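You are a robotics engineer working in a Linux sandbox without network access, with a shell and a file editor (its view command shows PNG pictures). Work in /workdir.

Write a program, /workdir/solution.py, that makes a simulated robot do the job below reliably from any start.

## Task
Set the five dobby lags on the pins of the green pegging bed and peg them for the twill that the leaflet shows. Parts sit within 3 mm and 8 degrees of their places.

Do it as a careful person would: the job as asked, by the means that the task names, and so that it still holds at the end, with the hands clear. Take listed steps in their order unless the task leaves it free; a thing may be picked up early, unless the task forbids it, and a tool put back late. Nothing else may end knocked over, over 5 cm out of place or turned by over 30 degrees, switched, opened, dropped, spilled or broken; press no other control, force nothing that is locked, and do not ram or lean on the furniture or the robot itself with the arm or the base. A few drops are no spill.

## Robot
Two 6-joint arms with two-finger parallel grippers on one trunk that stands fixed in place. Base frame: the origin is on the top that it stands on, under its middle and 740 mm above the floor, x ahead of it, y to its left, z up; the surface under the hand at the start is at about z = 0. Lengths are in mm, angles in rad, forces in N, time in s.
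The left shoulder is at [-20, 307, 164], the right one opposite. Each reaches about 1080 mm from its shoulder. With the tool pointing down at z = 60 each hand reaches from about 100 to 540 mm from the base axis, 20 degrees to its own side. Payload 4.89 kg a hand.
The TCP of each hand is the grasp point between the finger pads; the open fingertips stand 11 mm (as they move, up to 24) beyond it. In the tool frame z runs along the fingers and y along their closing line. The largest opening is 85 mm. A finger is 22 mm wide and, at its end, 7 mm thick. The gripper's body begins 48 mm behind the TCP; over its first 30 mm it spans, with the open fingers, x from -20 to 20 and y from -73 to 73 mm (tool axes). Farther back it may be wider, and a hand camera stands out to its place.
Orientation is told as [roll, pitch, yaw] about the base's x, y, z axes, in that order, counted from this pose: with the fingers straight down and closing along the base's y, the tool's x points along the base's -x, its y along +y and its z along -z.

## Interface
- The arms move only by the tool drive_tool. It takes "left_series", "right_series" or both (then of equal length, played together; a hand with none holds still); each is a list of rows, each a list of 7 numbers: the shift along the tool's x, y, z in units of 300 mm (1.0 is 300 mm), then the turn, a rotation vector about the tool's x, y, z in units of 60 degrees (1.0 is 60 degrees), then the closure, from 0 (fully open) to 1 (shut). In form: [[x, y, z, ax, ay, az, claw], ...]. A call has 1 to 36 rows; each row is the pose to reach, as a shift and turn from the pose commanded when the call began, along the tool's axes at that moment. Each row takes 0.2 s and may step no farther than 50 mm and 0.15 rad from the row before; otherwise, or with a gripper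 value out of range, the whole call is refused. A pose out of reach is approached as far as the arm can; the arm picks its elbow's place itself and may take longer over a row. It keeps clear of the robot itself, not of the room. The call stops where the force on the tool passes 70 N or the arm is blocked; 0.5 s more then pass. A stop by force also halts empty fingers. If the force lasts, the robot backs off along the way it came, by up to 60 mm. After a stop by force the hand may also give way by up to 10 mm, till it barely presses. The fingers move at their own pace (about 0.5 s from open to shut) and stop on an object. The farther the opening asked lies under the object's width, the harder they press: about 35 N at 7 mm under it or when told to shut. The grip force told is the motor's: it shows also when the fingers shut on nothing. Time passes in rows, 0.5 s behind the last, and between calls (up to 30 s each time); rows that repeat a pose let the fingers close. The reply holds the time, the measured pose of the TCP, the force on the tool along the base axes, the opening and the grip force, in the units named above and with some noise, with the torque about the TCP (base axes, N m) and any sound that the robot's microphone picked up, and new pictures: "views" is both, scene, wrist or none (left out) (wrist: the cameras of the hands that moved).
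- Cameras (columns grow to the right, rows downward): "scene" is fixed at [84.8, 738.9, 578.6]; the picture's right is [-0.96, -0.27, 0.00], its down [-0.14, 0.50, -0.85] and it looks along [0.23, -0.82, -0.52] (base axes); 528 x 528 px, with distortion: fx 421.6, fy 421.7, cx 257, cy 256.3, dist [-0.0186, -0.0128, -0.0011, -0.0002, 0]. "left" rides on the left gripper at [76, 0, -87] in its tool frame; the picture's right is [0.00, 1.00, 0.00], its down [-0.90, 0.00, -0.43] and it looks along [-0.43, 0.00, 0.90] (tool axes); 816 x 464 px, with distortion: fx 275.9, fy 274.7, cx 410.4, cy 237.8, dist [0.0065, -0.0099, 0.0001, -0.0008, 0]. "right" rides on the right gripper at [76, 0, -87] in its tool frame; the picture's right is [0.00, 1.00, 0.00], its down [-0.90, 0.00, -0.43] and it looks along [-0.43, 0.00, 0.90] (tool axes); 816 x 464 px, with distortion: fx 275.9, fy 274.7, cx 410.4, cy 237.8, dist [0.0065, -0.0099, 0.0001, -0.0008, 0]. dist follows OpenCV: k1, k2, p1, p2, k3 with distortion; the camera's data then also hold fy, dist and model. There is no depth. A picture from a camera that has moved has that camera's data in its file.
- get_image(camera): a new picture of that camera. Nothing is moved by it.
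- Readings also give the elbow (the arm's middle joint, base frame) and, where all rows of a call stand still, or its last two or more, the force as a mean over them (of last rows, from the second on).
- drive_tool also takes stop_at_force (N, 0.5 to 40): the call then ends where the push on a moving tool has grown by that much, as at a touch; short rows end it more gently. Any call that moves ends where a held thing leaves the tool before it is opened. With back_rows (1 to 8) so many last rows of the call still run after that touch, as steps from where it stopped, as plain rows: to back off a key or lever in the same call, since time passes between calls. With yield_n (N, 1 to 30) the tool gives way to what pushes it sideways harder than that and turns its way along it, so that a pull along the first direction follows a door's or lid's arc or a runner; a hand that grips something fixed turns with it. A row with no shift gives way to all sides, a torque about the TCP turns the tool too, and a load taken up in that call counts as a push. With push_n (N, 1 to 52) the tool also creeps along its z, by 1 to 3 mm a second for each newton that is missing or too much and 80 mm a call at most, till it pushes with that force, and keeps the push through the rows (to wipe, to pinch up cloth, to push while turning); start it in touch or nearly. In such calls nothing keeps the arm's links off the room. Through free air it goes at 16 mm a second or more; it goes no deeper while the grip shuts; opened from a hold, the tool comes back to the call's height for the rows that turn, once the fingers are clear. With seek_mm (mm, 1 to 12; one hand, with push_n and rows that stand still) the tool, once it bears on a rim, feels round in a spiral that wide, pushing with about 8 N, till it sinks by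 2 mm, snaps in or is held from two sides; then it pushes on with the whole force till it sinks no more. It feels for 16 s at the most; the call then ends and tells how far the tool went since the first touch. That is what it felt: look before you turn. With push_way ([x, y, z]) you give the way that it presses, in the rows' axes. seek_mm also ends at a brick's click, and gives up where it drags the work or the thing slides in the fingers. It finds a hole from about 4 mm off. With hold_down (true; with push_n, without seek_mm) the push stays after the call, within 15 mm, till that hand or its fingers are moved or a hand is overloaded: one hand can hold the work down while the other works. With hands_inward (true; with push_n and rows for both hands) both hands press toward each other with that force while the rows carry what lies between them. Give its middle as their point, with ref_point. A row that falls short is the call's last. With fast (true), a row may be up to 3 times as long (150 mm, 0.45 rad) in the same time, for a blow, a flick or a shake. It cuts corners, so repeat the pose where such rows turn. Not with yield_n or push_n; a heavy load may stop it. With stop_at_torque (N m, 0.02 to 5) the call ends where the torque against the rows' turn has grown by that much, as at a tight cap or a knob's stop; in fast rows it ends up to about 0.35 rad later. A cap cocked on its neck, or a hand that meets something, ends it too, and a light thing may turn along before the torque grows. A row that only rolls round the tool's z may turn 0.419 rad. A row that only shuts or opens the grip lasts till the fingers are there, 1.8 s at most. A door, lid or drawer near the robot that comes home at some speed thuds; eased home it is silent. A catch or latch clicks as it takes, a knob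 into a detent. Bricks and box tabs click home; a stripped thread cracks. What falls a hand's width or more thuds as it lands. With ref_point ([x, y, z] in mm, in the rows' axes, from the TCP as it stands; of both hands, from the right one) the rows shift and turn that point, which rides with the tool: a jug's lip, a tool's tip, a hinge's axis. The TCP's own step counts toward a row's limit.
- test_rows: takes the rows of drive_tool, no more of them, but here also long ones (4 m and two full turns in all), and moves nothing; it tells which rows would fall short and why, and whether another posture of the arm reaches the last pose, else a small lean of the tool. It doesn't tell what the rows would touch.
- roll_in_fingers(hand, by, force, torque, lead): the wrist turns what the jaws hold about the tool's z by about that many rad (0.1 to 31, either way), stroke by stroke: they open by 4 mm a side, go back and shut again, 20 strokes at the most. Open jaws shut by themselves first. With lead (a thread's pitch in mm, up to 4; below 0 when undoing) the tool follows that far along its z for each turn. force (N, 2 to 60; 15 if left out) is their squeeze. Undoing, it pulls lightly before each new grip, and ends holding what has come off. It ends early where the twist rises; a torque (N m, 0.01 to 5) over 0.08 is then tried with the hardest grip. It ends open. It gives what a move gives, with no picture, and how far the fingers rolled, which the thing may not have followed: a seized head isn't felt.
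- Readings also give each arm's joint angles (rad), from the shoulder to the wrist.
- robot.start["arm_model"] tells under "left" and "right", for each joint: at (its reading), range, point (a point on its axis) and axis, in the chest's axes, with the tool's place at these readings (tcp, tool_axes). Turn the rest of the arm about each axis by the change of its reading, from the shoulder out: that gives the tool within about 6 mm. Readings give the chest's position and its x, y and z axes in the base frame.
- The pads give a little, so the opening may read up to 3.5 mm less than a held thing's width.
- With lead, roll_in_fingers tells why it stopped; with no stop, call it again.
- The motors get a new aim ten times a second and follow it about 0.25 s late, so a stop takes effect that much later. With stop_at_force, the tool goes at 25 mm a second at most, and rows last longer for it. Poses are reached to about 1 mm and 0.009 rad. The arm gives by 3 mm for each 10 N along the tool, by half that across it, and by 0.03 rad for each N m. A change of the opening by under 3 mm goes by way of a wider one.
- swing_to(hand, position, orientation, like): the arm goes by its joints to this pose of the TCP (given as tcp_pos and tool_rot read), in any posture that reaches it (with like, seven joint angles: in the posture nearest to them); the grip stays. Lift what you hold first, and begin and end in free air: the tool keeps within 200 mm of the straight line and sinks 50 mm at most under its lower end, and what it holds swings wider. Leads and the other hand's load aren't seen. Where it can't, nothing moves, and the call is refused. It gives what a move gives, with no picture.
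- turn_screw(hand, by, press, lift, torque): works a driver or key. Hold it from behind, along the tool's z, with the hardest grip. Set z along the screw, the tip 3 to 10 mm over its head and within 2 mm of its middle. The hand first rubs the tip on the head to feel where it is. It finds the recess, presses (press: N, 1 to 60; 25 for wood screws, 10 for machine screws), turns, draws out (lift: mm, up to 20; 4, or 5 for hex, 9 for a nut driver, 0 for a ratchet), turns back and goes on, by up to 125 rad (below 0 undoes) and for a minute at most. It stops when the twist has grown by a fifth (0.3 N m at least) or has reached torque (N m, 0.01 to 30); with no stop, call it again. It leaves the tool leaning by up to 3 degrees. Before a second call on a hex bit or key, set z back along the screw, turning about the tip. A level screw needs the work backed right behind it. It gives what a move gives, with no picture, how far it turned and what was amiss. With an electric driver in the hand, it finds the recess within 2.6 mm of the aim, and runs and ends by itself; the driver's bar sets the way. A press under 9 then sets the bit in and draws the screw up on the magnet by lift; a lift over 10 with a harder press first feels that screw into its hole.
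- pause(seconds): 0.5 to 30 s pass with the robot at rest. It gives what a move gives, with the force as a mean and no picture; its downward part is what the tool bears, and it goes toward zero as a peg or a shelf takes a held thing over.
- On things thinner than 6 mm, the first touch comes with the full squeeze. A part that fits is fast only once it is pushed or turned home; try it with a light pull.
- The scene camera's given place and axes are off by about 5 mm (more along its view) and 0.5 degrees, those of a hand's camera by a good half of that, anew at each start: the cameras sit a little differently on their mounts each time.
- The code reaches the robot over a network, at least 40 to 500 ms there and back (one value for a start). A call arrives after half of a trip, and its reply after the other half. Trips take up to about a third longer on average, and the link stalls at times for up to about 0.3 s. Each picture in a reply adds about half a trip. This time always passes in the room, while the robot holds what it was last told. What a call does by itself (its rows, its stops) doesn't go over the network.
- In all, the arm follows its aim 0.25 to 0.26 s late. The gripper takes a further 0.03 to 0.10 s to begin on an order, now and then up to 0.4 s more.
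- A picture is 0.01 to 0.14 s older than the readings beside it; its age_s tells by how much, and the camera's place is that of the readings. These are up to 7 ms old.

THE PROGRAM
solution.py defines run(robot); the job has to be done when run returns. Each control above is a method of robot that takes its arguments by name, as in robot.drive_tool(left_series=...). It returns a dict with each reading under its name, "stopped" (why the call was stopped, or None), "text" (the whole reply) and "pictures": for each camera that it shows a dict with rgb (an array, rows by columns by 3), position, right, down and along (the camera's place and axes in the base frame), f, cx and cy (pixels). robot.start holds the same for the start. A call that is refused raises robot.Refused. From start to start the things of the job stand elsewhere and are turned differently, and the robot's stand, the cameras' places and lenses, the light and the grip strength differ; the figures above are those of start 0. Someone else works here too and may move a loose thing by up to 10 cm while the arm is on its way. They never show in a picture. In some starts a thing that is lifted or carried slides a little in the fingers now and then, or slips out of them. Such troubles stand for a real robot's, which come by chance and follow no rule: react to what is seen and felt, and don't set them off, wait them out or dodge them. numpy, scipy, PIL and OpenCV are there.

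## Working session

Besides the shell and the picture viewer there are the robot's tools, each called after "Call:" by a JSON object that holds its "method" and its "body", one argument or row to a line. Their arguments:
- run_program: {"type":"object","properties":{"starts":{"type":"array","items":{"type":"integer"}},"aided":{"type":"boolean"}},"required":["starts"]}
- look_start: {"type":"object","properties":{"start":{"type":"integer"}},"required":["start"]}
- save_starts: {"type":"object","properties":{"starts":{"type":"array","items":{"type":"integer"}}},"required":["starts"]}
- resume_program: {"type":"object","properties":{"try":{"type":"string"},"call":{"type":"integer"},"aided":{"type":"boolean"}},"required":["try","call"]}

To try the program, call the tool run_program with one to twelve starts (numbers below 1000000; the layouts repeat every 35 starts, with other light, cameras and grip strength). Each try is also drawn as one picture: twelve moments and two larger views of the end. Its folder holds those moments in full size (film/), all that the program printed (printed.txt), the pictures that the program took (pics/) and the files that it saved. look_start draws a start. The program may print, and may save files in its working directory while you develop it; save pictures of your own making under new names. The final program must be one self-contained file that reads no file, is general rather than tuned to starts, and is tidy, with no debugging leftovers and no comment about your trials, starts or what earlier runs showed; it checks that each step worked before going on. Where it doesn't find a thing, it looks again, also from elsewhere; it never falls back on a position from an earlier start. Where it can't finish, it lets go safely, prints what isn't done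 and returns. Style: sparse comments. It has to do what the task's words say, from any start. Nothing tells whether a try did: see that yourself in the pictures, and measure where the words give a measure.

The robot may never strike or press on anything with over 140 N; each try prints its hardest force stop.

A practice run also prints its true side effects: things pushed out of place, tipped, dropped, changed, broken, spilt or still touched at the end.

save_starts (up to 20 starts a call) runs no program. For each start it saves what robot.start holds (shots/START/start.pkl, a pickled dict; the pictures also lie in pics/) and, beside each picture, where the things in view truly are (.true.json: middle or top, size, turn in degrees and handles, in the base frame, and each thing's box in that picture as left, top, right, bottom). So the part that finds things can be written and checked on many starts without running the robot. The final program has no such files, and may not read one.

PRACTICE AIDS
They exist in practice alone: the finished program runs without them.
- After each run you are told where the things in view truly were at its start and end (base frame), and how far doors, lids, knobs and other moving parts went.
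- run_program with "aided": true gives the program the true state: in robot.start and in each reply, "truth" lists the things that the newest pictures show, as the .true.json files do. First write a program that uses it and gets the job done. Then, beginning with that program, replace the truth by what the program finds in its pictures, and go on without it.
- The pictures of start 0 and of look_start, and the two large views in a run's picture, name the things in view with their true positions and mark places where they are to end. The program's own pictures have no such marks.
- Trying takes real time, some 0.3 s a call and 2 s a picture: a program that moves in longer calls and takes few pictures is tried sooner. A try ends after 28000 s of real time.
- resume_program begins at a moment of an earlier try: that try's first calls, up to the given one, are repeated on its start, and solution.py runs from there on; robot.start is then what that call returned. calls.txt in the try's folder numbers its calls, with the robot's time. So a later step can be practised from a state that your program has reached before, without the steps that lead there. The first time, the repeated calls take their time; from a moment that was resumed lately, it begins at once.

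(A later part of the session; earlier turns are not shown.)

Call:
{"method": "run_program", "body": {
  "starts": [1,2,3,5,8,11],
  "aided": true
}}

```text
start 1: the program ran to its end; ended at 898 s after 402 calls; force stops 0; side effects: none; picture: runs/012_start1/film.png
truly, at the start (base frame, mm): pegging bed middle [237.0, -134.0, 16.0], turned -180.0 degrees; wooden lag middle [180.0, 216.0, 13.0], turned 52.0 degrees; wooden lag middle [305.0, 228.0, 17.0], turned -101.0 degrees; wooden lag middle [347.0, 155.0, 17.0], turned -100.0 degrees; wooden lag middle [400.0, 145.0, 17.0], turned -100.0 degrees; wooden lag middle [481.0, 169.0, 17.0], turned -90.0 degrees; blue dobby peg middle [494.0, -195.0, 16.0], turned 103.0 degrees; blue dobby peg middle [234.0, -412.0, 16.0], turned 165.0 degrees; blue dobby peg middle [171.0, -381.0, 16.0], turned -139.0 degrees; red dobby peg middle [368.0, -509.0, 16.0], turned -82.0 degrees; blue dobby peg middle [363.0, -343.0, 15.0], turned 64.0 degrees; blue dobby peg middle [302.0, -485.0, 25.0], turned 42.0 degrees; blue dobby peg middle [408.0, -288.0, 16.0], turned -57.0 degrees; red dobby peg middle [564.0, -363.0, 16.0], turned -174.0 degrees; blue dobby peg middle [451.0, -257.0, 16.0], turned 42.0 degrees; blue dobby peg middle [310.0, -515.0, 16.0], turned 12.0 degrees
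truly, at the end (base frame, mm): pegging bed middle [237.0, -134.0, 16.0], turned -180.0 degrees; wooden lag middle [236.0, -185.0, 24.0], turned 0.0 degrees; wooden lag middle [236.0, -105.0, 24.0], turned -180.0 degrees; wooden lag middle [237.0, -225.0, 24.0], turned -180.0 degrees; wooden lag middle [237.0, -66.0, 24.0], turned -180.0 degrees; wooden lag middle [237.0, -145.0, 24.0], turned -180.0 degrees; red dobby peg middle [167.0, -186.0, 35.0], turned -5.0 degrees; blue dobby peg middle [195.0, -225.0, 35.0], turned -43.0 degrees; blue dobby peg middle [308.0, -225.0, 35.0], turned 102.0 degrees; blue dobby peg middle [223.0, -185.0, 35.0], turned 87.0 degrees; peg rack middle [365.0, -400.0, 12.0], turned -90.0 degrees
0.0> 0.89
342 take right 3.06 30.50 12.50 <365.0 -344.2 34.1 tilt 180 yaw 168.1> None
343   hover 0.90 [0.11 0.32 0.08]
345   down 0.76 [0.40 0.30 -0.40] [1.8 0.17 -0.8 -0.00 0.00 -0.12]
346   shut 12.80 [0.20 1.3 0.9]
347   load 12.80 0.41 0.45 [0.15 -0.9 -0.00] TRUE [-0.37 0.6 -0.30] tilt 90
347 aside <440.7 100.4 35.5 tilt 180 yaw -150.0>
348   load 12.80 0.40 0.43 [1.1 -0.29 -0.01] TRUE [-0.06 -0.5 -0.9] tilt 90
354 inspect blue <437.8 98.6 15.0 tilt 90 yaw 0.0> 0.93
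354 take right 3.21 30.50 12.50 <453.7 107.9 34.4 tilt 146 yaw -149.8> the blue peg in hole 5 of lag 5
355   hover 0.91 [-0.10 -0.32 0.24]
356   down 0.25 [-1.2 0.20 -0.20] [-0.06 -0.36 -0.34 -0.01 -0.06 0.02]
357   shut 12.30 [1.0 -0.40 0.7]
358   load 12.30 0.92 0.94 [0.6 -0.30 -0.01] TRUE [0.04 0.26 -0.08] tilt 90
360   load 12.30 0.20 0.20 [0.7 -0.8 -0.03] TRUE [-0.8 -0.6 -0.8] tilt 0
360   bed 0.14 [-0.11 0.33 0.00 0.00 0.00 -0.01]
362   bed again 0.82 [0.28 0.11 0.00 0.00 0.00 0.07]
363   load 12.30 0.18 0.19 [0.5 -1.0 -0.02] TRUE [-0.6 -0.5 0.20] tilt 0
363   bed 0.13 [-0.49 0.47 0.00 0.00 0.00 -0.04]
365   bed again 0.81 [0.04 0.03 0.00 0.00 0.00 -0.02]
366   load 12.30 0.18 0.19 [0.7 -1.2 -0.03] TRUE [-1.0 0.12 -0.8] tilt 0
366   bed 0.13 [-0.46 0.49 0.00 0.00 0.00 -0.05]
368   bed again 0.80 [-0.06 -0.01 0.00 0.00 0.00 -0.01]
369   load 12.30 0.16 0.18 [0.6 -1.8 -0.03] TRUE [0.7 -0.49 -1.2] tilt 1
369   bed 0.14 [-0.04 0.45 0.00 0.00 0.00 0.00]
371   bed again 0.82 [0.23 -0.24 0.00 0.00 0.00 0.03]
372   load 12.30 0.15 0.18 [0.6 -1.8 -0.03] TRUE [1.0 0.09 -1.8] tilt 1
372   bed 0.13 [-0.5 0.8 0.00 0.00 0.00 -0.01]
374   bed again 0.82 [-0.13 0.32 0.00 0.00 0.00 -0.04]
374 aside <425.9 91.9 36.0 tilt 146 yaw 30.0>
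375   load 12.30 0.55 0.62 [1.5 -1.8 -0.05] TRUE [0.44 -0.09 -1.5] tilt 88
384 inspect blue <444.6 102.9 14.8 tilt 90 yaw 0.0> 0.92
384 take left 3.39 30.50 12.50 <427.3 92.9 32.6 tilt 135 yaw -150.1> the blue peg in hole 5 of lag 5
385   hover 0.91 [-0.16 -0.31 -0.34]
389   down 0.85 [-0.20 0.30 0.5] [0.01 0.12 -1.2 -0.09 -0.12 0.31]
390   shut 12.50 [0.6 -0.5 1.3]
391   load 12.50 0.78 0.81 [-0.26 -0.00 0.03] TRUE [0.6 0.27 1.0] tilt 90
393   load 12.50 0.87 0.91 [0.08 -0.19 0.05] TRUE [1.1 0.18 1.4] tilt 0
394   near [0.19 0.22 -0.22 0.04 -0.10 0.08]
395   in the blue peg in hole 5 of lag 5 3.74 [-1.1 0.6 1.2] [-0.6 1.2 8.6] None
398   check the blue peg in hole 5 of lag 5 0.79 0.84 [0.07 -0.09 -3.8 0.00 0.00] TRUE [0.42 -0.48 0.5] tilt 0
The lags are set and pegged.

start 2: the program ran to its end; ended at 662 s after 310 calls; force stops 0; side effects: none; picture: runs/012_start2/film.png
truly, at the start (base frame, mm): pegging bed middle [353.0, -74.0, 16.0], turned -176.0 degrees; wooden lag middle [287.0, 207.0, 17.0], turned -90.0 degrees; wooden lag middle [341.0, 207.0, 17.0], turned -90.0 degrees; wooden lag middle [395.0, 207.0, 17.0], turned -90.0 degrees; wooden lag middle [519.0, 237.0, 14.0], turned -130.0 degrees; blue dobby peg middle [160.0, -329.0, 16.0], turned -121.0 degrees; blue dobby peg middle [193.0, -490.0, 16.0], turned 98.0 degrees; blue dobby peg middle [390.0, -526.0, 16.0], turned -70.0 degrees; blue dobby peg middle [517.0, -77.0, 16.0], turned 61.0 degrees; red dobby peg middle [223.0, -528.0, 16.0], turned 117.0 degrees; blue dobby peg middle [193.0, -423.0, 6.0], turned -87.0 degrees; blue dobby peg middle [564.0, -377.0, 16.0], turned -5.0 degrees; blue dobby peg middle [436.0, -357.0, 25.0], turned -151.0 degrees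; blue dobby peg middle [505.0, -327.0, 16.0], turned -104.0 degrees; red dobby peg middle [202.0, -310.0, 16.0], turned 48.0 degrees; blue dobby peg middle [169.0, -275.0, 16.0], turned -60.0 degrees
truly, at the end (base frame, mm): pegging bed middle [353.0, -74.0, 16.0], turned -176.0 degrees; wooden lag middle [360.0, -165.0, 24.0], turned -176.0 degrees; wooden lag middle [354.0, -85.0, 24.0], turned -176.0 degrees; wooden lag middle [348.0, -5.0, 24.0], turned -176.0 degrees; wooden lag middle [351.0, -45.0, 24.0], turned -176.0 degrees; wooden lag middle [356.0, -125.0, 24.0], turned -176.0 degrees; blue dobby peg middle [315.0, -129.0, 35.0], turned -6.0 degrees; blue dobby peg middle [368.0, -84.0, 35.0], turned 65.0 degrees; red dobby peg middle [286.0, -131.0, 35.0], turned -149.0 degrees; blue dobby peg middle [393.0, -42.0, 34.0], turned 47.0 degrees; blue dobby peg middle [318.0, -168.0, 35.0], turned -117.0 degrees; blue dobby peg middle [430.0, -160.0, 35.0], turned -85.0 degrees; red dobby peg middle [281.0, -50.0, 34.0], turned 68.0 degrees; blue dobby peg middle [389.0, -2.0, 35.0], turned -25.0 degrees; blue dobby peg middle [418.0, 0.0, 35.0], turned 79.0 degrees; peg rack middle [378.0, -392.0, 12.0], turned -87.0 degrees
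 0.22 [0.25 -0.43 -0.24] [-1.1 0.10 4.9] None
257   check the blue peg in hole 1 of lag 1 0.71 0.72 [-0.16 0.34 -1.4 0.00 0.00] TRUE [28.6 39.9 0.5] tilt 0
259 inspect blue <169.2 -275.0 12.9 tilt 0 yaw 0.0> 0.88
259 take left 1.15 30.50 12.50 <169.2 -275.0 40.7 tilt 180 yaw -0.0> the blue peg in hole 2 of lag 1
261   hover 0.81 [-0.10 0.21 -0.06]
265   down -0.37 [0.5 0.00 0.5] [0.32 0.38 0.37 -0.23 0.00 -0.02]
266   shut 12.80 [-0.10 -0.40 0.9]
267   load 12.80 0.22 0.22 [-0.26 -0.17 0.01] TRUE [-0.47 0.7 -0.37] tilt 1
268   load 12.80 0.17 0.17 [0.26 0.02 -0.01] TRUE [-0.47 0.7 0.13] tilt 1
268   bed 0.96 [0.5 0.17 0.00 0.00 0.00 -0.02]
270   near [-0.12 0.25 0.5 0.12 -0.23 -0.19]
271   in the blue peg in hole 2 of lag 1 0.44 [-0.45 0.22 0.17] [-1.7 -0.10 5.4] None
274   check the blue peg in hole 2 of lag 1 0.69 0.69 [0.25 -0.24 -0.36 0.00 0.00] TRUE [0.6 -0.25 0.5] tilt 0
276 inspect blue <516.8 -76.7 12.8 tilt 0 yaw 0.0> 0.82
276 take right 0.27 30.50 12.50 <516.8 -76.7 40.6 tilt 180 yaw -165.0> the blue peg in hole 3 of lag 3
279   hover 0.88 [0.23 0.46 -0.00]
280   down 0.37 [0.10 -0.10 -0.20] [-0.01 -0.29 -0.37 0.00 0.00 0.10]
281   shut 12.50 [-1.0 -0.20 0.9]
282   load 12.50 0.63 0.62 [0.7 0.26 0.03] TRUE [-0.11 -0.07 -0.13] tilt 1
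283   load 12.50 0.57 0.57 [0.5 0.16 0.01] TRUE [0.43 0.09 0.07] tilt 1
283   bed 0.64 [0.14 -0.6 0.00 0.00 0.00 -0.01]
284   near [-0.11 -0.18 -0.7 0.00 0.06 -0.09]
285   in the blue peg in hole 3 of lag 3 0.09 [-0.34 -0.33 -0.37] [-1.1 -1.5 3.9] None
288   check the blue peg in hole 3 of lag 3 0.73 0.74 [-0.02 -0.10 -0.8 0.00 0.00] TRUE [-0.37 -0.04 0.5] tilt 0
290 inspect blue <190.3 -422.6 6.7 tilt 90 yaw 0.0> 0.91
290 take right 2.49 30.50 12.50 <210.2 -421.9 24.5 tilt 135 yaw -178.0> the blue peg in hole 3 of lag 2
291   hover 0.88 [0.11 0.01 0.29]
295   down 0.19 [-0.20 0.6 0.30] [0.35 -0.48 0.08 -0.33 -0.34 0.10]
296   shut 12.50 [0.00 0.40 0.8]
297   load 12.50 0.64 0.65 [1.6 0.27 0.02] TRUE [-0.46 -0.14 0.24] tilt 90
299   load 12.50 0.40 0.40 [0.7 -0.10 0.01] TRUE [0.27 -0.21 -0.46] tilt 0
299   bed 0.29 [0.44 0.16 0.00 0.00 0.00 -0.21]
302   near [0.30 -0.26 -0.26 0.02 0.16 0.14]
303   in the blue peg in hole 3 of lag 2 3.66 [0.49 -0.17 1.3] [-1.2 0.8 1.3] stopped in row 7 (right hand): the force on the tool changed by as much as was asked; the commanded pose now l
306   check the blue peg in hole 3 of lag 2 0.56 0.59 [-0.34 -0.04 -0.7 0.00 0.00] TRUE [-0.37 -0.16 -0.5] tilt 0
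The lags are set and pegged.

start 3: the program ran to its end; ended at 709 s after 330 calls; force stops 0; side effects: none; picture: runs/012_start3/film.png
truly, at the start (base frame, mm): pegging bed middle [254.0, -84.0, 16.0], turned -1.0 degrees; wooden lag middle [163.0, 172.0, 8.0], turned -97.0 degrees; wooden lag middle [265.0, 208.0, 17.0], turned -93.0 degrees; wooden lag middle [370.0, 203.0, 17.0], turned -93.0 degrees; wooden lag middle [424.0, 200.0, 17.0], turned -93.0 degrees; wooden lag middle [480.0, 253.0, 17.0], turned 84.0 degrees; blue dobby peg middle [323.0, -434.0, 25.0], turned 174.0 degrees; blue dobby peg middle [387.0, -268.0, 16.0], turned 125.0 degrees; blue dobby peg middle [358.0, -224.0, 16.0], turned -65.0 degrees; red dobby peg middle [309.0, -272.0, 16.0], turned -89.0 degrees; blue dobby peg middle [223.0, -436.0, 16.0], turned 0.0 degrees; blue dobby peg middle [505.0, -163.0, 16.0], turned -118.0 degrees; blue dobby peg middle [485.0, -214.0, 16.0], turned 83.0 degrees; blue dobby peg middle [438.0, -377.0, 15.0], turned -89.0 degrees; red dobby peg middle [492.0, -56.0, 16.0], turned -104.0 degrees; blue dobby peg middle [410.0, -226.0, 16.0], turned 177.0 degrees
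truly, at the end (base frame, mm): pegging bed middle [254.0, -84.0, 16.0], turned -1.0 degrees; wooden lag middle [252.0, -114.0, 24.0], turned 179.0 degrees; wooden lag middle [255.0, -33.0, 24.0], turned 179.0 degrees; wooden lag middle [253.0, -153.0, 24.0], turned 179.0 degrees; wooden lag middle [256.0, 6.0, 24.0], turned 179.0 degrees; wooden lag middle [254.0, -74.0, 24.0], turned -1.0 degrees; blue dobby peg middle [211.0, -152.0, 35.0], turned -113.0 degrees; blue dobby peg middle [211.0, -113.0, 35.0], turned 170.0 degrees; blue dobby peg middle [183.0, -152.0, 35.0], turned -36.0 degrees; blue dobby peg middle [186.0, 7.0, 35.0], turned 105.0 degrees; red dobby peg middle [323.0, -115.0, 35.0], turned -60.0 degrees; blue dobby peg middle [298.0, 5.0, 35.0], turned 29.0 degrees; blue dobby peg middle [297.0, -34.0, 35.0], turned -88.0 degrees; blue dobby peg middle [269.0, -33.0, 35.0], turned 112.0 degrees; blue dobby peg middle [241.0, -73.0, 35.0], turned -60.0 degrees; red dobby peg middle [325.0, -35.0, 35.0], turned -91.0 degrees
5 of lag 5 0.48 [-0.09 -0.5 -0.7] [-1.0 2.3 6.2] None
282   check the blue peg in hole 5 of lag 5 0.76 0.77 [0.07 -0.15 0.42 0.00 0.00] TRUE [0.15 -0.7 0.5] tilt 0
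284 inspect blue <339.1 -540.7 12.8 tilt 0 yaw 0.0> 0.86
284 take right 0.07 30.50 12.50 <339.1 -540.7 40.6 tilt 180 yaw 165.0> the blue peg in hole 4 of lag 3
285   hover 0.85 [0.32 0.16 -0.04]
289   down -0.82 [0.8 -0.10 0.30] [1.2 -0.6 0.8 0.40 -0.00 -0.10]
290   shut 13.10 [0.10 0.30 0.7]
291   load 13.10 0.38 0.38 [-0.05 0.11 0.01] TRUE [52.3 184.2 -61.9] tilt 90
294   load 13.10 0.12 0.13 [0.38 0.9 0.05] TRUE [40.1 8.7 -41.2] tilt 0
294   bed 0.89 [-0.7 0.02 0.00 0.00 0.00 0.05]
298   near [0.6 -0.21 -0.02 -0.11 0.11 0.14]
299   in the blue peg in hole 4 of lag 3 0.58 [0.44 -0.41 -0.08] [-1.3 0.20 0.20] stopped in row 7 (right hand): the force on the tool changed by as much as was asked; the commanded pose now l
302   check the blue peg in hole 4 of lag 3 0.74 0.74 [0.05 0.03 0.13 0.00 0.00] TRUE [-0.14 40.8 0.5] tilt 0
304 inspect blue <440.5 -376.5 16.1 tilt 90 yaw 0.0> 0.87
304 take left 6.55 30.50 12.50 <422.1 -376.7 35.6 tilt 146 yaw -179.2> the blue peg in hole 3 of lag 3
306   hover 0.61 [0.08 0.25 1.1]
308   down 0.83 [1.0 -0.9 2.8] [-0.00 1.0 -1.0 0.09 0.17 -0.04]
310   shut 13.00 [-0.7 -0.40 1.2]
311   load 13.00 0.65 0.69 [-0.40 -0.17 0.06] TRUE [-0.9 -0.09 -0.5] tilt 89
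313   load 13.00 0.58 0.69 [-1.9 -0.05 0.17] TRUE [-0.8 0.04 -0.47] tilt 1
313   bed 0.60 [0.00 -0.6 0.00 0.00 0.00 -0.01]
314   load 13.00 0.78 0.78 [0.33 0.37 -0.06] TRUE [1.4 0.14 0.00] tilt 8
314   bed 0.57 [0.6 -0.9 0.00 0.00 0.00 0.02]
317   near [-0.18 0.03 -0.44 -0.01 0.28 0.12]
318   in the blue peg in hole 3 of lag 3 2.47 [-0.6 -0.7 12.2] [-0.10 0.9 -0.20] stopped in row 5 (left hand): the force on the tool changed by as much as was asked; the commanded pose now li
320   load 13.00 0.80 0.81 [0.16 0.39 -0.05] TRUE [1.5 -0.10 0.38] tilt 10
320   bed 0.55 [0.42 -0.7 0.00 0.00 0.00 0.01]
321   near [-0.02 -0.48 0.01 -0.01 0.28 0.12]
322   in the blue peg in hole 3 of lag 3 2.46 [0.46 0.02 12.1] [0.6 0.20 1.4] stopped in row 5 (left hand): the force on the tool changed by as much as was asked; the commanded pose now li
323   seek [-0.7 -2.2 1.4] [0.10 -1.0 3.0] stopped in row 3 (left hand): it sank and bears again, or is held from two sides; the commanded pose is now th
326   check the blue peg in hole 3 of lag 3 0.79 0.80 [0.44 -0.01 -0.6 0.00 0.00] TRUE [0.6 0.26 0.5] tilt 0
The lags are set and pegged.

start 5: the program ran to its end; ended at 764 s after 328 calls; force stops 0; side effects: none; picture: runs/012_start5/film.png
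truly, at the start (base frame, mm): pegging bed middle [168.0, -152.0, 16.0], turned -90.0 degrees; wooden lag middle [175.0, 197.0, 13.0], turned 38.0 degrees; wooden lag middle [181.0, 27.0, 8.0], turned 178.0 degrees; wooden lag middle [375.0, 198.0, 17.0], turned -91.0 degrees; wooden lag middle [319.0, 241.0, 17.0], turned -98.0 degrees; wooden lag middle [671.0, 230.0, 8.0], turned -76.0 degrees; blue dobby peg middle [372.0, -428.0, 15.0], turned -172.0 degrees; blue dobby peg middle [353.0, -541.0, 16.0], turned -113.0 degrees; blue dobby peg middle [236.0, -498.0, 16.0], turned -157.0 degrees; red dobby peg middle [424.0, -425.0, 15.0], turned -89.0 degrees; blue dobby peg middle [501.0, -345.0, 16.0], turned -31.0 degrees; blue dobby peg middle [554.0, -437.0, 16.0], turned -156.0 degrees; blue dobby peg middle [492.0, -542.0, 16.0], turned -158.0 degrees; blue dobby peg middle [290.0, -514.0, 16.0], turned 80.0 degrees; red dobby peg middle [486.0, -84.0, 16.0], turned -71.0 degrees; blue dobby peg middle [545.0, -389.0, 16.0], turned 12.0 degrees
truly, at the end (base frame, mm): pegging bed middle [168.0, -152.0, 16.0], turned -90.0 degrees; wooden lag middle [99.0, -152.0, 24.0], turned 90.0 degrees; wooden lag middle [139.0, -153.0, 24.0], turned 90.0 degrees; wooden lag middle [259.0, -152.0, 24.0], turned -90.0 degrees; wooden lag middle [179.0, -152.0, 24.0], turned -90.0 degrees; wooden lag middle [219.0, -152.0, 24.0], turned -90.0 degrees; blue dobby peg middle [99.0, -81.0, 35.0], turned -165.0 degrees; red dobby peg middle [140.0, -223.0, 35.0], turned 115.0 degrees; red dobby peg middle [219.0, -222.0, 35.0], turned -71.0 degrees; peg rack middle [365.0, -400.0, 12.0], turned -90.0 degrees
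-0.15 [-0.10 0.9 0.5] [-0.6 0.05 0.14 -0.17 -0.40 0.07]
275   shut 30.80 [0.20 -0.6 1.7]
276   load 30.80 0.56 0.57 [-0.25 0.08 -0.01] TRUE [0.23 1.5 -0.24] tilt 90
276 aside <483.2 -149.7 25.9 tilt 180 yaw 180.0>
277   load 30.80 0.86 0.86 [0.48 0.25 0.01] TRUE [0.46 0.6 -0.31] tilt 90
284 inspect blue <490.0 -147.1 5.9 tilt 90 yaw 0.0> 0.88
284 take right 2.89 30.50 12.50 <489.9 -165.4 24.6 tilt 140 yaw -90.2> the blue peg in hole 2 of lag 1
285   hover 0.79 [0.12 0.42 0.10]
286   down 0.41 [0.7 -0.10 0.7] [-0.45 -0.9 -0.16 0.16 0.17 -0.08]
287   shut 12.40 [-0.6 -0.40 1.7]
288   load 12.40 0.70 0.68 [0.7 0.33 -0.03] TRUE [0.7 0.5 -0.7] tilt 90
290   load 12.40 0.75 0.86 [-1.4 -0.29 0.15] TRUE [0.8 -0.40 -0.7] tilt 1
290   bed 0.91 [0.24 0.24 0.00 0.00 0.00 -0.08]
291   near [0.50 -0.16 -0.18 -0.20 -0.05 -0.02]
292   in the blue peg in hole 2 of lag 1 3.72 [-0.7 0.34 1.2] [0.8 1.0 1.1] stopped in row 7 (right hand): the force on the tool changed by as much as was asked; the commanded pose now l
295   check the blue peg in hole 2 of lag 1 0.77 0.78 [-0.36 0.01 -2.0 0.00 0.00] TRUE [-0.46 0.30 0.5] tilt 0
297 inspect red <440.1 -3.0 5.3 tilt 48 yaw 74.9> 0.80
297 take right 0.57 30.50 12.50 <442.9 7.3 30.1 tilt 180 yaw 74.5> the red peg in hole 6 of lag 2
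298   hover 0.61 [0.02 -0.22 0.31]
300   down -0.13 [0.8 0.8 0.20] [-0.03 -0.21 0.13 0.23 -0.06 -0.09]
301   shut 12.50 [-0.20 -0.5 0.10]
302   load 12.50 0.19 0.19 [0.00 0.00 0.00] TRUE [0.45 -0.11 -0.7] tilt 91
303 TROUBLE the right hand did not get to its goal stopped in row 5 (right hand): the held thing left the tool; the commanded pose is now the measured one
312 inspect red <416.5 -33.6 6.0 tilt 90 yaw 0.0> 0.93
312 take right 3.07 30.50 12.50 <411.3 -15.9 25.4 tilt 146 yaw 106.7> the red peg in hole 6 of lag 2
313   hover 0.93 [-0.04 -0.27 0.09]
315   down 0.41 [0.30 0.00 3.6] [0.16 0.19 -0.6 0.05 0.17 0.07]
317   shut 12.30 [0.5 -0.6 -0.30]
318   load 12.30 0.56 0.56 [-0.10 -0.18 -0.00] TRUE [-0.45 -0.35 0.17] tilt 90
320   load 12.30 0.73 0.74 [0.5 -0.04 0.02] TRUE [0.6 -0.29 -0.5] tilt 1
320   bed 0.89 [-0.20 0.7 0.00 0.00 0.00 -0.02]
321   near [-0.17 0.07 0.6 -0.25 -0.10 -0.18]
322   in the red peg in hole 6 of lag 2 3.91 [0.34 0.5 0.9] [0.5 0.6 1.3] stopped in row 7 (right hand): the force on the tool changed by as much as was asked; the commanded pose now l
325   check the red peg in hole 6 of lag 2 0.86 0.88 [0.05 0.19 -0.9 0.00 0.00] TRUE [0.6 1.2 0.5] tilt 0
The lags are set and pegged.

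start 8: the program ran to its end; ended at 671 s after 318 calls; force stops 0; side effects: none; picture: runs/012_start8/film.png
truly, at the start (base frame, mm): pegging bed middle [345.0, 124.0, 16.0], turned -87.0 degrees; wooden lag middle [308.0, 464.0, 17.0], turned 92.0 degrees; wooden lag middle [173.0, 405.0, 8.0], turned 90.0 degrees; wooden lag middle [374.0, 459.0, 17.0], turned -87.0 degrees; wooden lag middle [428.0, 462.0, 17.0], turned -87.0 degrees; wooden lag middle [511.0, 538.0, 16.0], turned -70.0 degrees; blue dobby peg middle [380.0, -243.0, 25.0], turned 7.0 degrees; blue dobby peg middle [458.0, -38.0, 16.0], turned 165.0 degrees; blue dobby peg middle [533.0, -162.0, 6.0], turned -91.0 degrees; blue dobby peg middle [497.0, 70.0, 16.0], turned -96.0 degrees; red dobby peg middle [446.0, -297.0, 16.0], turned 98.0 degrees; blue dobby peg middle [186.0, -32.0, 16.0], turned 19.0 degrees; blue dobby peg middle [353.0, -67.0, 25.0], turned 35.0 degrees; blue dobby peg middle [290.0, -56.0, 16.0], turned 128.0 degrees; blue dobby peg middle [191.0, 113.0, 16.0], turned 43.0 degrees; red dobby peg middle [416.0, -249.0, 16.0], turned 83.0 degrees
truly, at the end (base frame, mm): pegging bed middle [345.0, 124.0, 16.0], turned -87.0 degrees; wooden lag middle [276.0, 120.0, 24.0], turned 93.0 degrees; wooden lag middle [356.0, 124.0, 24.0], turned 93.0 degrees; wooden lag middle [316.0, 122.0, 24.0], turned -87.0 degrees; wooden lag middle [395.0, 126.0, 24.0], turned -87.0 degrees; wooden lag middle [435.0, 128.0, 24.0], turned -87.0 degrees; blue dobby peg middle [438.0, 86.0, 35.0], turned 40.0 degrees; blue dobby peg middle [357.0, 111.0, 35.0], turned -177.0 degrees; blue dobby peg middle [396.0, 112.0, 35.0], turned 18.0 degrees;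 blue dobby peg middle [355.0, 138.0, 35.0], turned -78.0 degrees; red dobby peg middle [399.0, 56.0, 35.0], turned 132.0 degrees; blue dobby peg middle [431.0, 198.0, 35.0], turned 65.0 degrees; blue dobby peg middle [272.0, 190.0, 35.0], turned -165.0 degrees; blue dobby peg middle [315.0, 136.0, 35.0], turned 145.0 degrees; blue dobby peg middle [274.0, 162.0, 35.0], turned 60.0 degrees; red dobby peg middle [319.0, 52.0, 35.0], turned 130.0 degrees
by as much as was asked; the commanded pose now li
265   check the blue peg in hole 2 of lag 1 0.76 0.77 [0.04 -0.15 -0.19 0.00 0.00] TRUE [0.02 0.40 0.5] tilt 0
267 inspect blue <205.7 -192.1 12.8 tilt 0 yaw 0.0> 0.90
267 take left 0.73 30.50 12.50 <205.7 -192.1 40.6 tilt 180 yaw 60.0> the blue peg in hole 2 of lag 2
269   hover 0.87 [-0.47 0.22 -0.00]
273   down -0.78 [-0.30 0.00 -0.7] [0.35 -0.15 0.8 -0.11 -0.11 0.03]
274   shut 13.00 [0.40 0.7 -0.40]
275   load 13.00 0.34 0.34 [0.40 0.22 -0.00] TRUE [-189.8 268.6 -72.5] tilt 90
276   load 13.00 0.44 0.44 [-0.09 -0.04 -0.01] TRUE [27.5 -8.5 -40.6] tilt 0
276   bed 0.96 [-0.14 -0.07 0.00 0.00 0.00 -0.05]
279   near [0.08 -0.24 -0.08 0.29 -0.11 0.01]
280   in the blue peg in hole 2 of lag 2 0.44 [0.15 -0.09 -0.42] [-0.5 -0.10 3.5] None
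283   check the blue peg in hole 2 of lag 2 0.71 0.78 [0.20 -0.8 -0.6 0.00 0.00] TRUE [28.2 -0.04 0.5] tilt 0
285 inspect blue <395.8 410.1 16.1 tilt 90 yaw 0.0> 0.92
285 take left 3.15 30.50 12.50 <406.0 427.2 33.9 tilt 135 yaw -120.8> the blue peg in hole 1 of lag 1
286   hover 0.92 [0.01 -0.11 -0.03]
288   down -0.01 [-0.40 0.5 0.00] [0.26 -0.7 0.28 0.04 0.06 0.19]
289   shut 12.80 [-0.20 0.5 -0.20]
290   load 12.80 0.64 0.63 [-0.43 0.9 -0.04] TRUE [0.5 0.06 0.8] tilt 90
292   load 12.80 0.17 0.17 [1.2 0.34 -0.02] TRUE [0.41 0.03 0.31] tilt 0
292   bed 0.32 [0.13 -1.2 0.00 0.00 0.00 -0.03]
294   near [-0.22 0.5 0.21 0.09 0.16 0.26]
295   in the blue peg in hole 1 of lag 1 3.54 [0.8 0.6 1.5] [0.7 -0.5 0.6] stopped in row 7 (left hand): the force on the tool changed by as much as was asked; the commanded pose now li
298   check the blue peg in hole 1 of lag 1 0.53 0.53 [0.06 -0.06 -0.5 0.00 0.00] TRUE [-0.04 -0.11 -0.50] tilt 0
300 inspect blue <535.5 -162.6 5.9 tilt 90 yaw 0.0> 0.89
300 take right 3.14 30.50 12.50 <515.6 -162.1 23.7 tilt 135 yaw -1.4> the blue peg in hole 4 of lag 4
302   hover 0.89 [0.08 -0.06 -0.00]
304   down 0.57 [1.7 0.7 1.5] [-0.11 -0.27 -0.9 -0.13 0.17 0.02]
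305   shut 12.40 [0.00 0.30 2.1]
306   load 12.40 0.60 0.60 [0.18 0.46 -0.00] TRUE [-1.0 -0.33 0.11] tilt 90
310   load 12.40 0.78 0.81 [0.8 -1.1 0.01] TRUE [-0.7 -0.35 0.02] tilt 0
310   bed 0.82 [-0.34 -0.9 0.00 0.00 0.00 -0.09]
311   near [-0.13 -0.5 -0.5 -0.10 -0.07 0.25]
312   in the blue peg in hole 4 of lag 4 3.71 [0.25 -0.36 1.2] [0.7 -1.6 7.1] None
315   check the blue peg in hole 4 of lag 4 0.61 0.64 [0.35 0.01 -1.2 0.00 0.00] TRUE [0.44 -0.43 0.5] tilt 0
The lags are set and pegged.

start 11: the program ran to its end; ended at 765 s after 309 calls; force stops 0; side effects: none; picture: runs/012_start11/film.png
truly, at the start (base frame, mm): pegging bed middle [339.0, -18.0, 16.0], turned -177.0 degrees; wooden lag middle [220.0, 257.0, 13.0], turned -90.0 degrees; wooden lag middle [86.0, 218.0, 8.0], turned 120.0 degrees; wooden lag middle [365.0, 280.0, 17.0], turned -90.0 degrees; wooden lag middle [419.0, 280.0, 17.0], turned -90.0 degrees; wooden lag middle [525.0, 381.0, 8.0], turned 107.0 degrees; blue dobby peg middle [511.0, -217.0, 16.0], turned -62.0 degrees; blue dobby peg middle [497.0, -354.0, 16.0], turned -103.0 degrees; blue dobby peg middle [523.0, -396.0, 16.0], turned 8.0 degrees; blue dobby peg middle [169.0, -137.0, 16.0], turned 81.0 degrees; red dobby peg middle [220.0, -158.0, 16.0], turned 115.0 degrees; blue dobby peg middle [230.0, -369.0, 16.0], turned 178.0 degrees; blue dobby peg middle [510.0, -85.0, 16.0], turned -152.0 degrees; blue dobby peg middle [167.0, -180.0, 16.0], turned 71.0 degrees; blue dobby peg middle [294.0, -388.0, 25.0], turned -76.0 degrees; red dobby peg middle [226.0, -195.0, 16.0], turned -11.0 degrees
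truly, at the end (base frame, mm): pegging bed middle [339.0, -18.0, 16.0], turned -177.0 degrees; wooden lag middle [338.0, 12.0, 24.0], turned -177.0 degrees; wooden lag middle [342.0, -69.0, 24.0], turned 3.0 degrees; wooden lag middle [335.0, 52.0, 24.0], turned -177.0 degrees; wooden lag middle [340.0, -29.0, 24.0], turned -177.0 degrees; wooden lag middle [344.0, -108.0, 24.0], turned 3.0 degrees; blue dobby peg middle [328.0, -69.0, 35.0], turned -44.0 degrees; blue dobby peg middle [326.0, -29.0, 35.0], turned -86.0 degrees; blue dobby peg middle [377.0, 53.0, 35.0], turned 71.0 degrees; blue dobby peg middle [303.0, -110.0, 35.0], turned 70.0 degrees; red dobby peg middle [268.0, 9.0, 35.0], turned 133.0 degrees; blue dobby peg middle [352.0, 13.0, 35.0], turned -149.0 degrees; blue dobby peg middle [354.0, -28.0, 35.0], turned -163.0 degrees; blue dobby peg middle [300.0, -71.0, 35.0], turned 73.0 degrees; blue dobby peg middle [380.0, 14.0, 35.0], turned -43.0 degrees; red dobby peg middle [272.0, -73.0, 35.0], turned 7.0 degrees
0.08]
258   near [-0.21 -0.34 0.18 -0.11 -0.23 0.17]
259   in the blue peg in hole 3 of lag 3 0.26 [0.01 1.1 -0.28] [0.40 -1.5 5.1] None
262   check the blue peg in hole 3 of lag 3 0.73 0.76 [0.12 -0.6 -1.3 0.00 0.00] TRUE [0.8 -0.08 0.5] tilt 0
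264 inspect blue <511.0 -216.9 13.2 tilt 0 yaw 0.0> 0.87
264 take right 0.06 30.50 12.50 <511.0 -216.9 41.0 tilt 180 yaw -165.0> the blue peg in hole 4 of lag 4
265   hover 0.88 [-0.01 0.08 -0.02]
267   down 0.05 [-0.20 0.00 0.6] [-0.7 -2.5 -0.04 -0.17 -0.17 -0.01]
268   shut 12.40 [-0.20 0.00 -0.5]
269   load 12.40 0.66 0.66 [0.14 -0.04 -0.01] TRUE [0.7 0.21 -0.45] tilt 0
270   load 12.40 0.49 0.49 [0.16 0.14 -0.00] TRUE [-0.16 -0.14 0.25] tilt 0
270   bed 0.67 [0.33 -0.6 0.00 0.00 0.00 0.06]
271   near [0.35 -0.25 -0.05 -0.11 0.17 -0.02]
272   in the blue peg in hole 4 of lag 4 0.12 [0.14 -0.10 0.15] [-1.5 -0.5 5.6] None
275   check the blue peg in hole 4 of lag 4 0.75 0.76 [0.13 -0.41 -0.23 0.00 0.00] TRUE [-0.09 -0.44 0.5] tilt 0
277 inspect blue <497.0 -353.8 13.1 tilt 0 yaw 0.0> 0.85
277 take right 0.06 30.50 12.50 <497.0 -353.8 40.9 tilt 180 yaw -165.0> the blue peg in hole 4 of lag 3
278   hover 0.87 [0.03 0.23 -0.04]
281   down 0.40 [-0.7 -0.7 0.40] [-0.5 -0.41 -0.40 0.17 0.17 -0.18]
282   shut 12.50 [-0.20 0.10 -0.40]
283   load 12.50 0.54 0.54 [-0.06 -0.10 0.00] TRUE [-0.27 0.16 -0.20] tilt 0
284   load 12.50 0.48 0.49 [0.18 0.13 -0.01] TRUE [-0.09 0.08 0.40] tilt 0
284   bed 0.67 [0.18 -0.40 0.00 0.00 0.00 -0.01]
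286   near [0.01 -0.6 0.50 0.11 0.11 -0.02]
287   in the blue peg in hole 4 of lag 3 0.18 [0.5 -0.29 0.20] [-0.40 -0.7 5.6] None
290   check the blue peg in hole 4 of lag 3 0.75 0.75 [0.01 -0.19 -0.40 0.00 0.00] TRUE [-0.18 -0.49 0.5] tilt 0
294 inspect blue <523.2 -395.9 13.3 tilt 0 yaw 0.0> 0.87
294 take right 0.07 30.50 12.50 <523.2 -395.9 41.1 tilt 180 yaw 150.0> the blue peg in hole 2 of lag 1
295   hover 0.88 [0.03 0.17 -0.04]
297   down 0.71 [0.10 -0.5 -0.30] [0.9 0.31 -0.7 0.11 -0.00 -0.26]
298   shut 12.40 [-0.40 -0.40 -0.6]
299   load 12.40 0.90 0.91 [0.11 -0.28 -0.02] TRUE [-0.21 0.5 0.11] tilt 0
300   load 12.40 0.46 0.47 [0.07 0.06 -0.03] TRUE [0.17 -0.34 -0.28] tilt 1
300   bed 0.93 [0.43 -0.6 0.00 0.00 0.00 -0.06]
302   near [-0.10 -0.24 0.11 -0.11 0.29 -0.02]
303   in the blue peg in hole 2 of lag 1 0.34 [-0.39 0.25 -0.01] [-0.40 0.6 3.9] None
306   check the blue peg in hole 2 of lag 1 0.75 0.78 [0.32 -0.6 -1.2 0.00 0.00] TRUE [0.6 0.28 0.5] tilt 0
The lags are set and pegged.
```

```bash
cd /workdir && for s in 1 2 3 5 8 11; do echo == $s; grep -E "TROUBLE|SEARCH|REFUSED|SHORT|aside|seek|found|calib|Stopped|Not done" runs/012_start$s/printed.txt | cut -c1-170; done; ls runs/012_start1 runs/012_start1/film
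```

```text
== 1
35 calibration 0.99 <237.2 -133.5 0.0 tilt 0 yaw -179.7>
35 found 17 <365.7 -398.9 24.0 tilt 0 yaw 90.0> <347.0 155.6 0.0 tilt 0 yaw 79.7>
42 TROUBLE it has moved None
115 TROUBLE the right hand did not get to its goal None
198 TROUBLE the left hand did not get to its goal None
293 TROUBLE the right hand did not get to its goal None
347 aside <440.7 100.4 35.5 tilt 180 yaw -150.0>
374 aside <425.9 91.9 36.0 tilt 146 yaw 30.0>
== 2
31 calibration 0.98 <352.8 -73.6 0.0 tilt 0 yaw -175.7>
31 found 17 <377.9 -392.0 24.0 tilt 0 yaw 92.6> <340.7 206.8 0.0 tilt 0 yaw 90.3>
216 TROUBLE the left hand did not get to its goal None
== 3
32 calibration 0.96 <254.2 -85.0 0.0 tilt 0 yaw -1.1>
32 found 17 <375.5 -402.0 24.0 tilt 0 yaw 90.5> <369.5 203.4 0.0 tilt 0 yaw 86.7>
39 TROUBLE it has moved None
323   seek [-0.7 -2.2 1.4] [0.10 -1.0 3.0] stopped in row 3 (left hand): it sank and bears again, or is held from two sides; the commanded pose is now th
== 5
32 calibration 0.99 <167.3 -152.4 0.0 tilt 0 yaw -89.9>
32 found 17 <364.1 -400.0 24.0 tilt 0 yaw 89.9> <374.4 197.3 0.0 tilt 0 yaw 89.1>
263 aside <442.5 4.3 25.5 tilt 180 yaw -120.0>
276 aside <483.2 -149.7 25.9 tilt 180 yaw 180.0>
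303 TROUBLE the right hand did not get to its goal stopped in row 5 (right hand): the held thing left the tool; the commanded pose is now the measured one
== 8
33 calibration 1.00 <344.2 123.7 0.0 tilt 0 yaw -87.0>
33 found 17 <373.1 -152.8 24.0 tilt 0 yaw 95.5> <373.7 459.0 0.0 tilt 0 yaw 92.9>
124 TROUBLE the left hand did not get to its goal None
125 aside <397.0 412.1 45.9 tilt 146 yaw 60.0>
== 11
33 calibration 0.99 <339.2 -17.3 0.0 tilt 0 yaw -177.0>
33 found 17 <364.6 -300.1 24.0 tilt 0 yaw 90.0> <368.3 280.1 0.0 tilt 0 yaw 90.2>
runs/012_start1:
calls.txt
film
film.png
fits.pkl
log.pkl
pics
printed.txt
solution.py

runs/012_start1/film:
00_0s.png
01_25s.png
02_74s.png
03_100s.png
04_170s.png
05_215s.png
06_300s.png
07_374s.png
08_513s.png
09_638s.png
10_832s.png
11_898s.png
```

View /workdir/runs/012_start5/film.png

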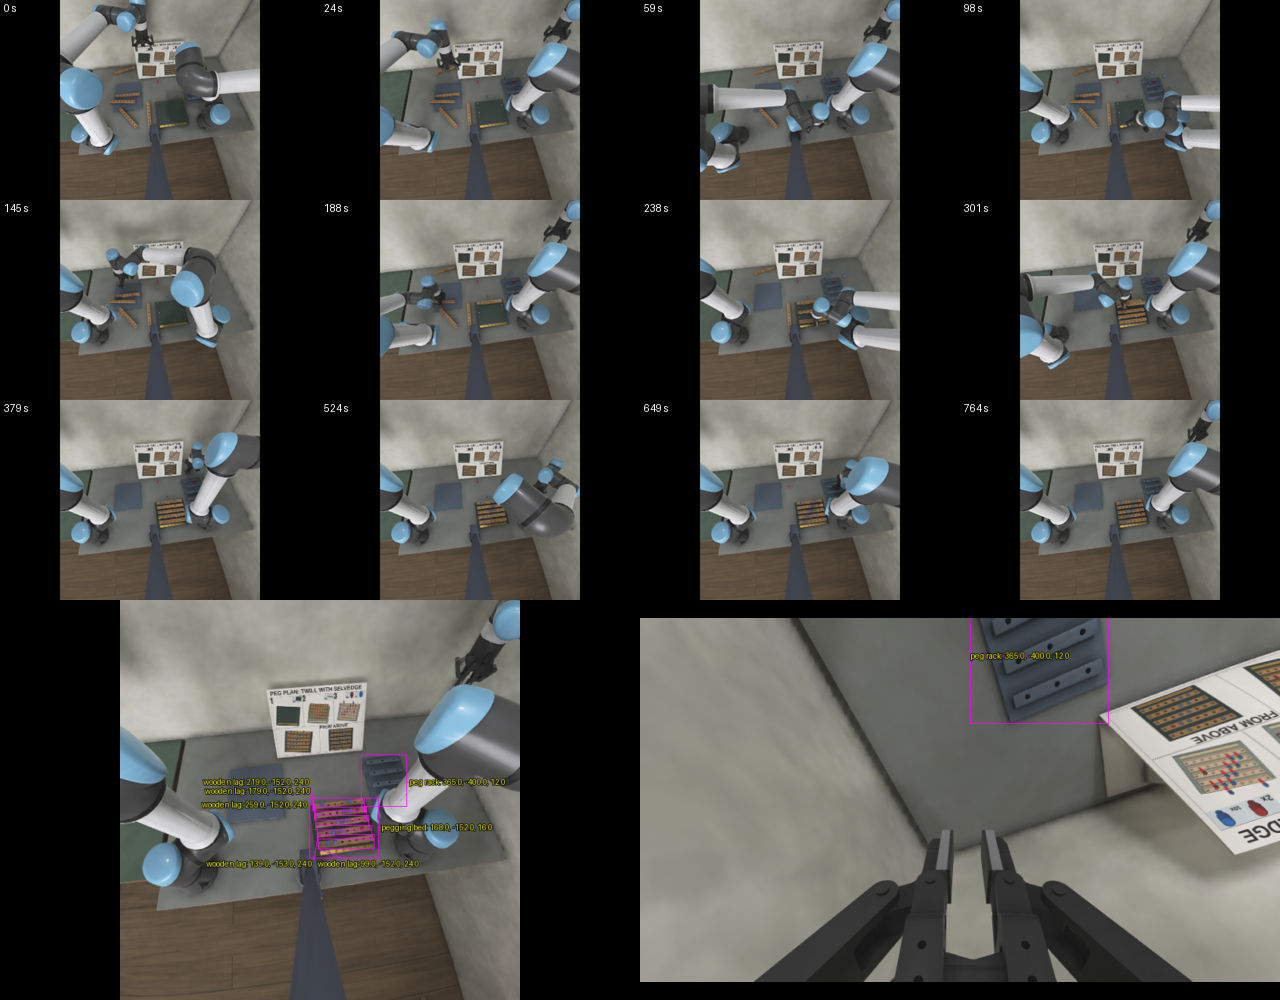

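```bash
cd /workdir && for s in 1 2 3 8; do echo == $s; grep -B3 -A2 -E "TROUBLE" runs/012_start$s/printed.txt | cut -c1-150; done; grep -A14 "^257" runs/012_start5/printed.txt | cut -c1-150
```

```text
== 1
39 inspect wood <399.8 145.7 24.4 tilt 1 yaw 79.6> 0.93
39 take left 0.41 42 24 <399.7 145.6 38.2 tilt 179 yaw 79.6> lag 1
42   hover 0.02 [0.00 0.00 0.00]
42 TROUBLE it has moved None
48 inspect wood <425.5 129.6 24.8 tilt 0 yaw 82.8> 0.91
48 take left 0.08 42 24 <425.5 129.7 38.6 tilt 180 yaw 82.8> lag 1
--
108   check lag 2 0.91 0.92 [-0.24 0.21 0.25 0.00 0.01] TRUE [0.00 1.0 0.00] tilt 0
112 inspect wood <178.9 216.5 20.1 tilt 3 yaw 51.7> 0.92
112 take right 0.69 42 24 <178.5 215.9 33.9 tilt 177 yaw -128.3> lag 4
115 TROUBLE the right hand did not get to its goal None
124 inspect wood <179.1 216.4 21.4 tilt 2 yaw 51.4> 0.93
124 take right 1.81 42 24 <178.7 215.9 35.2 tilt 178 yaw 51.4> lag 4
--
194   check the red peg in hole 6 of lag 4 0.79 0.84 [0.40 -0.10 0.9 0.00 0.00] TRUE [0.48 -0.40 0.5] tilt 0
196 inspect blue <234.3 -411.6 12.5 tilt 0 yaw 0.0> 0.90
196 take left 1.69 30.50 12.50 <234.3 -411.6 40.3 tilt 180 yaw 135.0> the blue peg in hole 2 of lag 1
198 TROUBLE the left hand did not get to its goal None
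207 inspect blue <234.6 -411.5 12.9 tilt 0 yaw 0.0> 0.90
207 take left 2.01 30.50 12.50 <234.6 -411.5 40.7 tilt 180 yaw 45.0> the blue peg in hole 2 of lag 1
--
290   check the blue peg in hole 3 of lag 3 0.74 0.74 [-0.13 -0.04 -0.20 0.00 0.00] TRUE [-0.8 0.12 0.5] tilt 0
292 inspect blue <451.2 -256.5 12.4 tilt 0 yaw 0.0> 0.88
292 take right 0.06 30.50 12.50 <451.2 -256.5 40.2 tilt 180 yaw -150.0> the blue peg in hole 4 of lag 3
293 TROUBLE the right hand did not get to its goal None
299 inspect blue <451.1 -256.3 12.2 tilt 0 yaw 0.0> 0.90
299 take right 0.78 30.50 12.50 <451.1 -256.3 40.0 tilt 180 yaw 165.0> the blue peg in hole 4 of lag 3
== 2
212   check the blue peg in hole 4 of lag 3 0.81 0.84 [-0.45 -0.6 0.24 0.00 0.00] TRUE [-0.30 -0.14 0.5] tilt 0
214 inspect red <202.1 -309.8 13.5 tilt 0 yaw 0.0> 0.90
214 take left 1.23 30.50 12.50 <202.1 -309.8 41.3 tilt 180 yaw 90.0> the red peg in hole 6 of lag 2
216 TROUBLE the left hand did not get to its goal None
224 inspect red <202.1 -310.0 13.0 tilt 0 yaw 0.0> 0.89
224 take left 1.69 30.50 12.50 <202.1 -310.0 40.8 tilt 180 yaw 45.0> the red peg in hole 6 of lag 2
== 3
36 inspect wood <369.8 203.1 24.5 tilt 1 yaw 86.5> 0.90
36 take left 0.39 42 24 <369.8 202.9 38.3 tilt 179 yaw 86.5> lag 5
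39   hover 0.00 [-0.00 -0.00 0.00]
39 TROUBLE it has moved None
45 inspect wood <423.9 200.1 24.9 tilt 0 yaw 86.3> 0.92
45 take left 0.08 42 24 <423.9 200.1 38.7 tilt 180 yaw 86.3> lag 5
== 8
121   down 0.83 [0.30 0.6 0.20] [-0.9 -0.8 -0.8 -0.00 -0.00 -0.19]
122   shut 12.80 [-0.20 0.30 0.8]
123   load 12.80 0.41 0.41 [-0.12 -0.10 0.02] TRUE [0.04 0.17 -0.27] tilt 0
124 TROUBLE the left hand did not get to its goal None
125 aside <397.0 412.1 45.9 tilt 146 yaw 60.0>
136 inspect blue <385.6 -148.3 22.0 tilt 0 yaw 0.0> 0.90
257   check the red peg in hole 6 of lag 4 0.80 0.80 [0.08 -0.17 0.11 0.00 0.00] TRUE [-0.30 0.15 0.5] tilt 0
259 inspect red <421.1 -425.1 14.8 tilt 90 yaw 0.0> 0.89
259 take right 1.36 30.50 12.50 <428.1 -425.0 33.6 tilt 180 yaw -179.1> None
260   hover 0.87 [0.08 -0.22 0.27]
261   down 0.05 [-0.40 -0.5 -0.20] [-0.50 0.7 -0.05 0.11 -0.11 0.12]
262   shut 12.60 [0.6 0.5 0.30]
263   load 12.60 0.49 0.49 [0.49 1.0 -0.01] TRUE [-0.8 0.06 0.43] tilt 90
263 aside <442.5 4.3 25.5 tilt 180 yaw -120.0>
264   load 12.60 0.43 0.43 [-0.42 0.6 0.03] TRUE [-1.3 -0.48 0.6] tilt 90
270 inspect blue <370.8 -425.8 15.4 tilt 90 yaw 0.0> 0.89
270 take right 5.92 49 31 <364.2 -429.2 34.2 tilt 180 yaw -172.1> None
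271   hover 0.88 [0.10 -0.20 -0.04]
274   down -0.15 [-0.10 0.9 0.5] [-0.6 0.05 0.14 -0.17 -0.40 0.07]
275   shut 30.80 [0.20 -0.6 1.7]
276   load 30.80 0.56 0.57 [-0.25 0.08 -0.01] TRUE [0.23 1.5 -0.24] tilt 90
```

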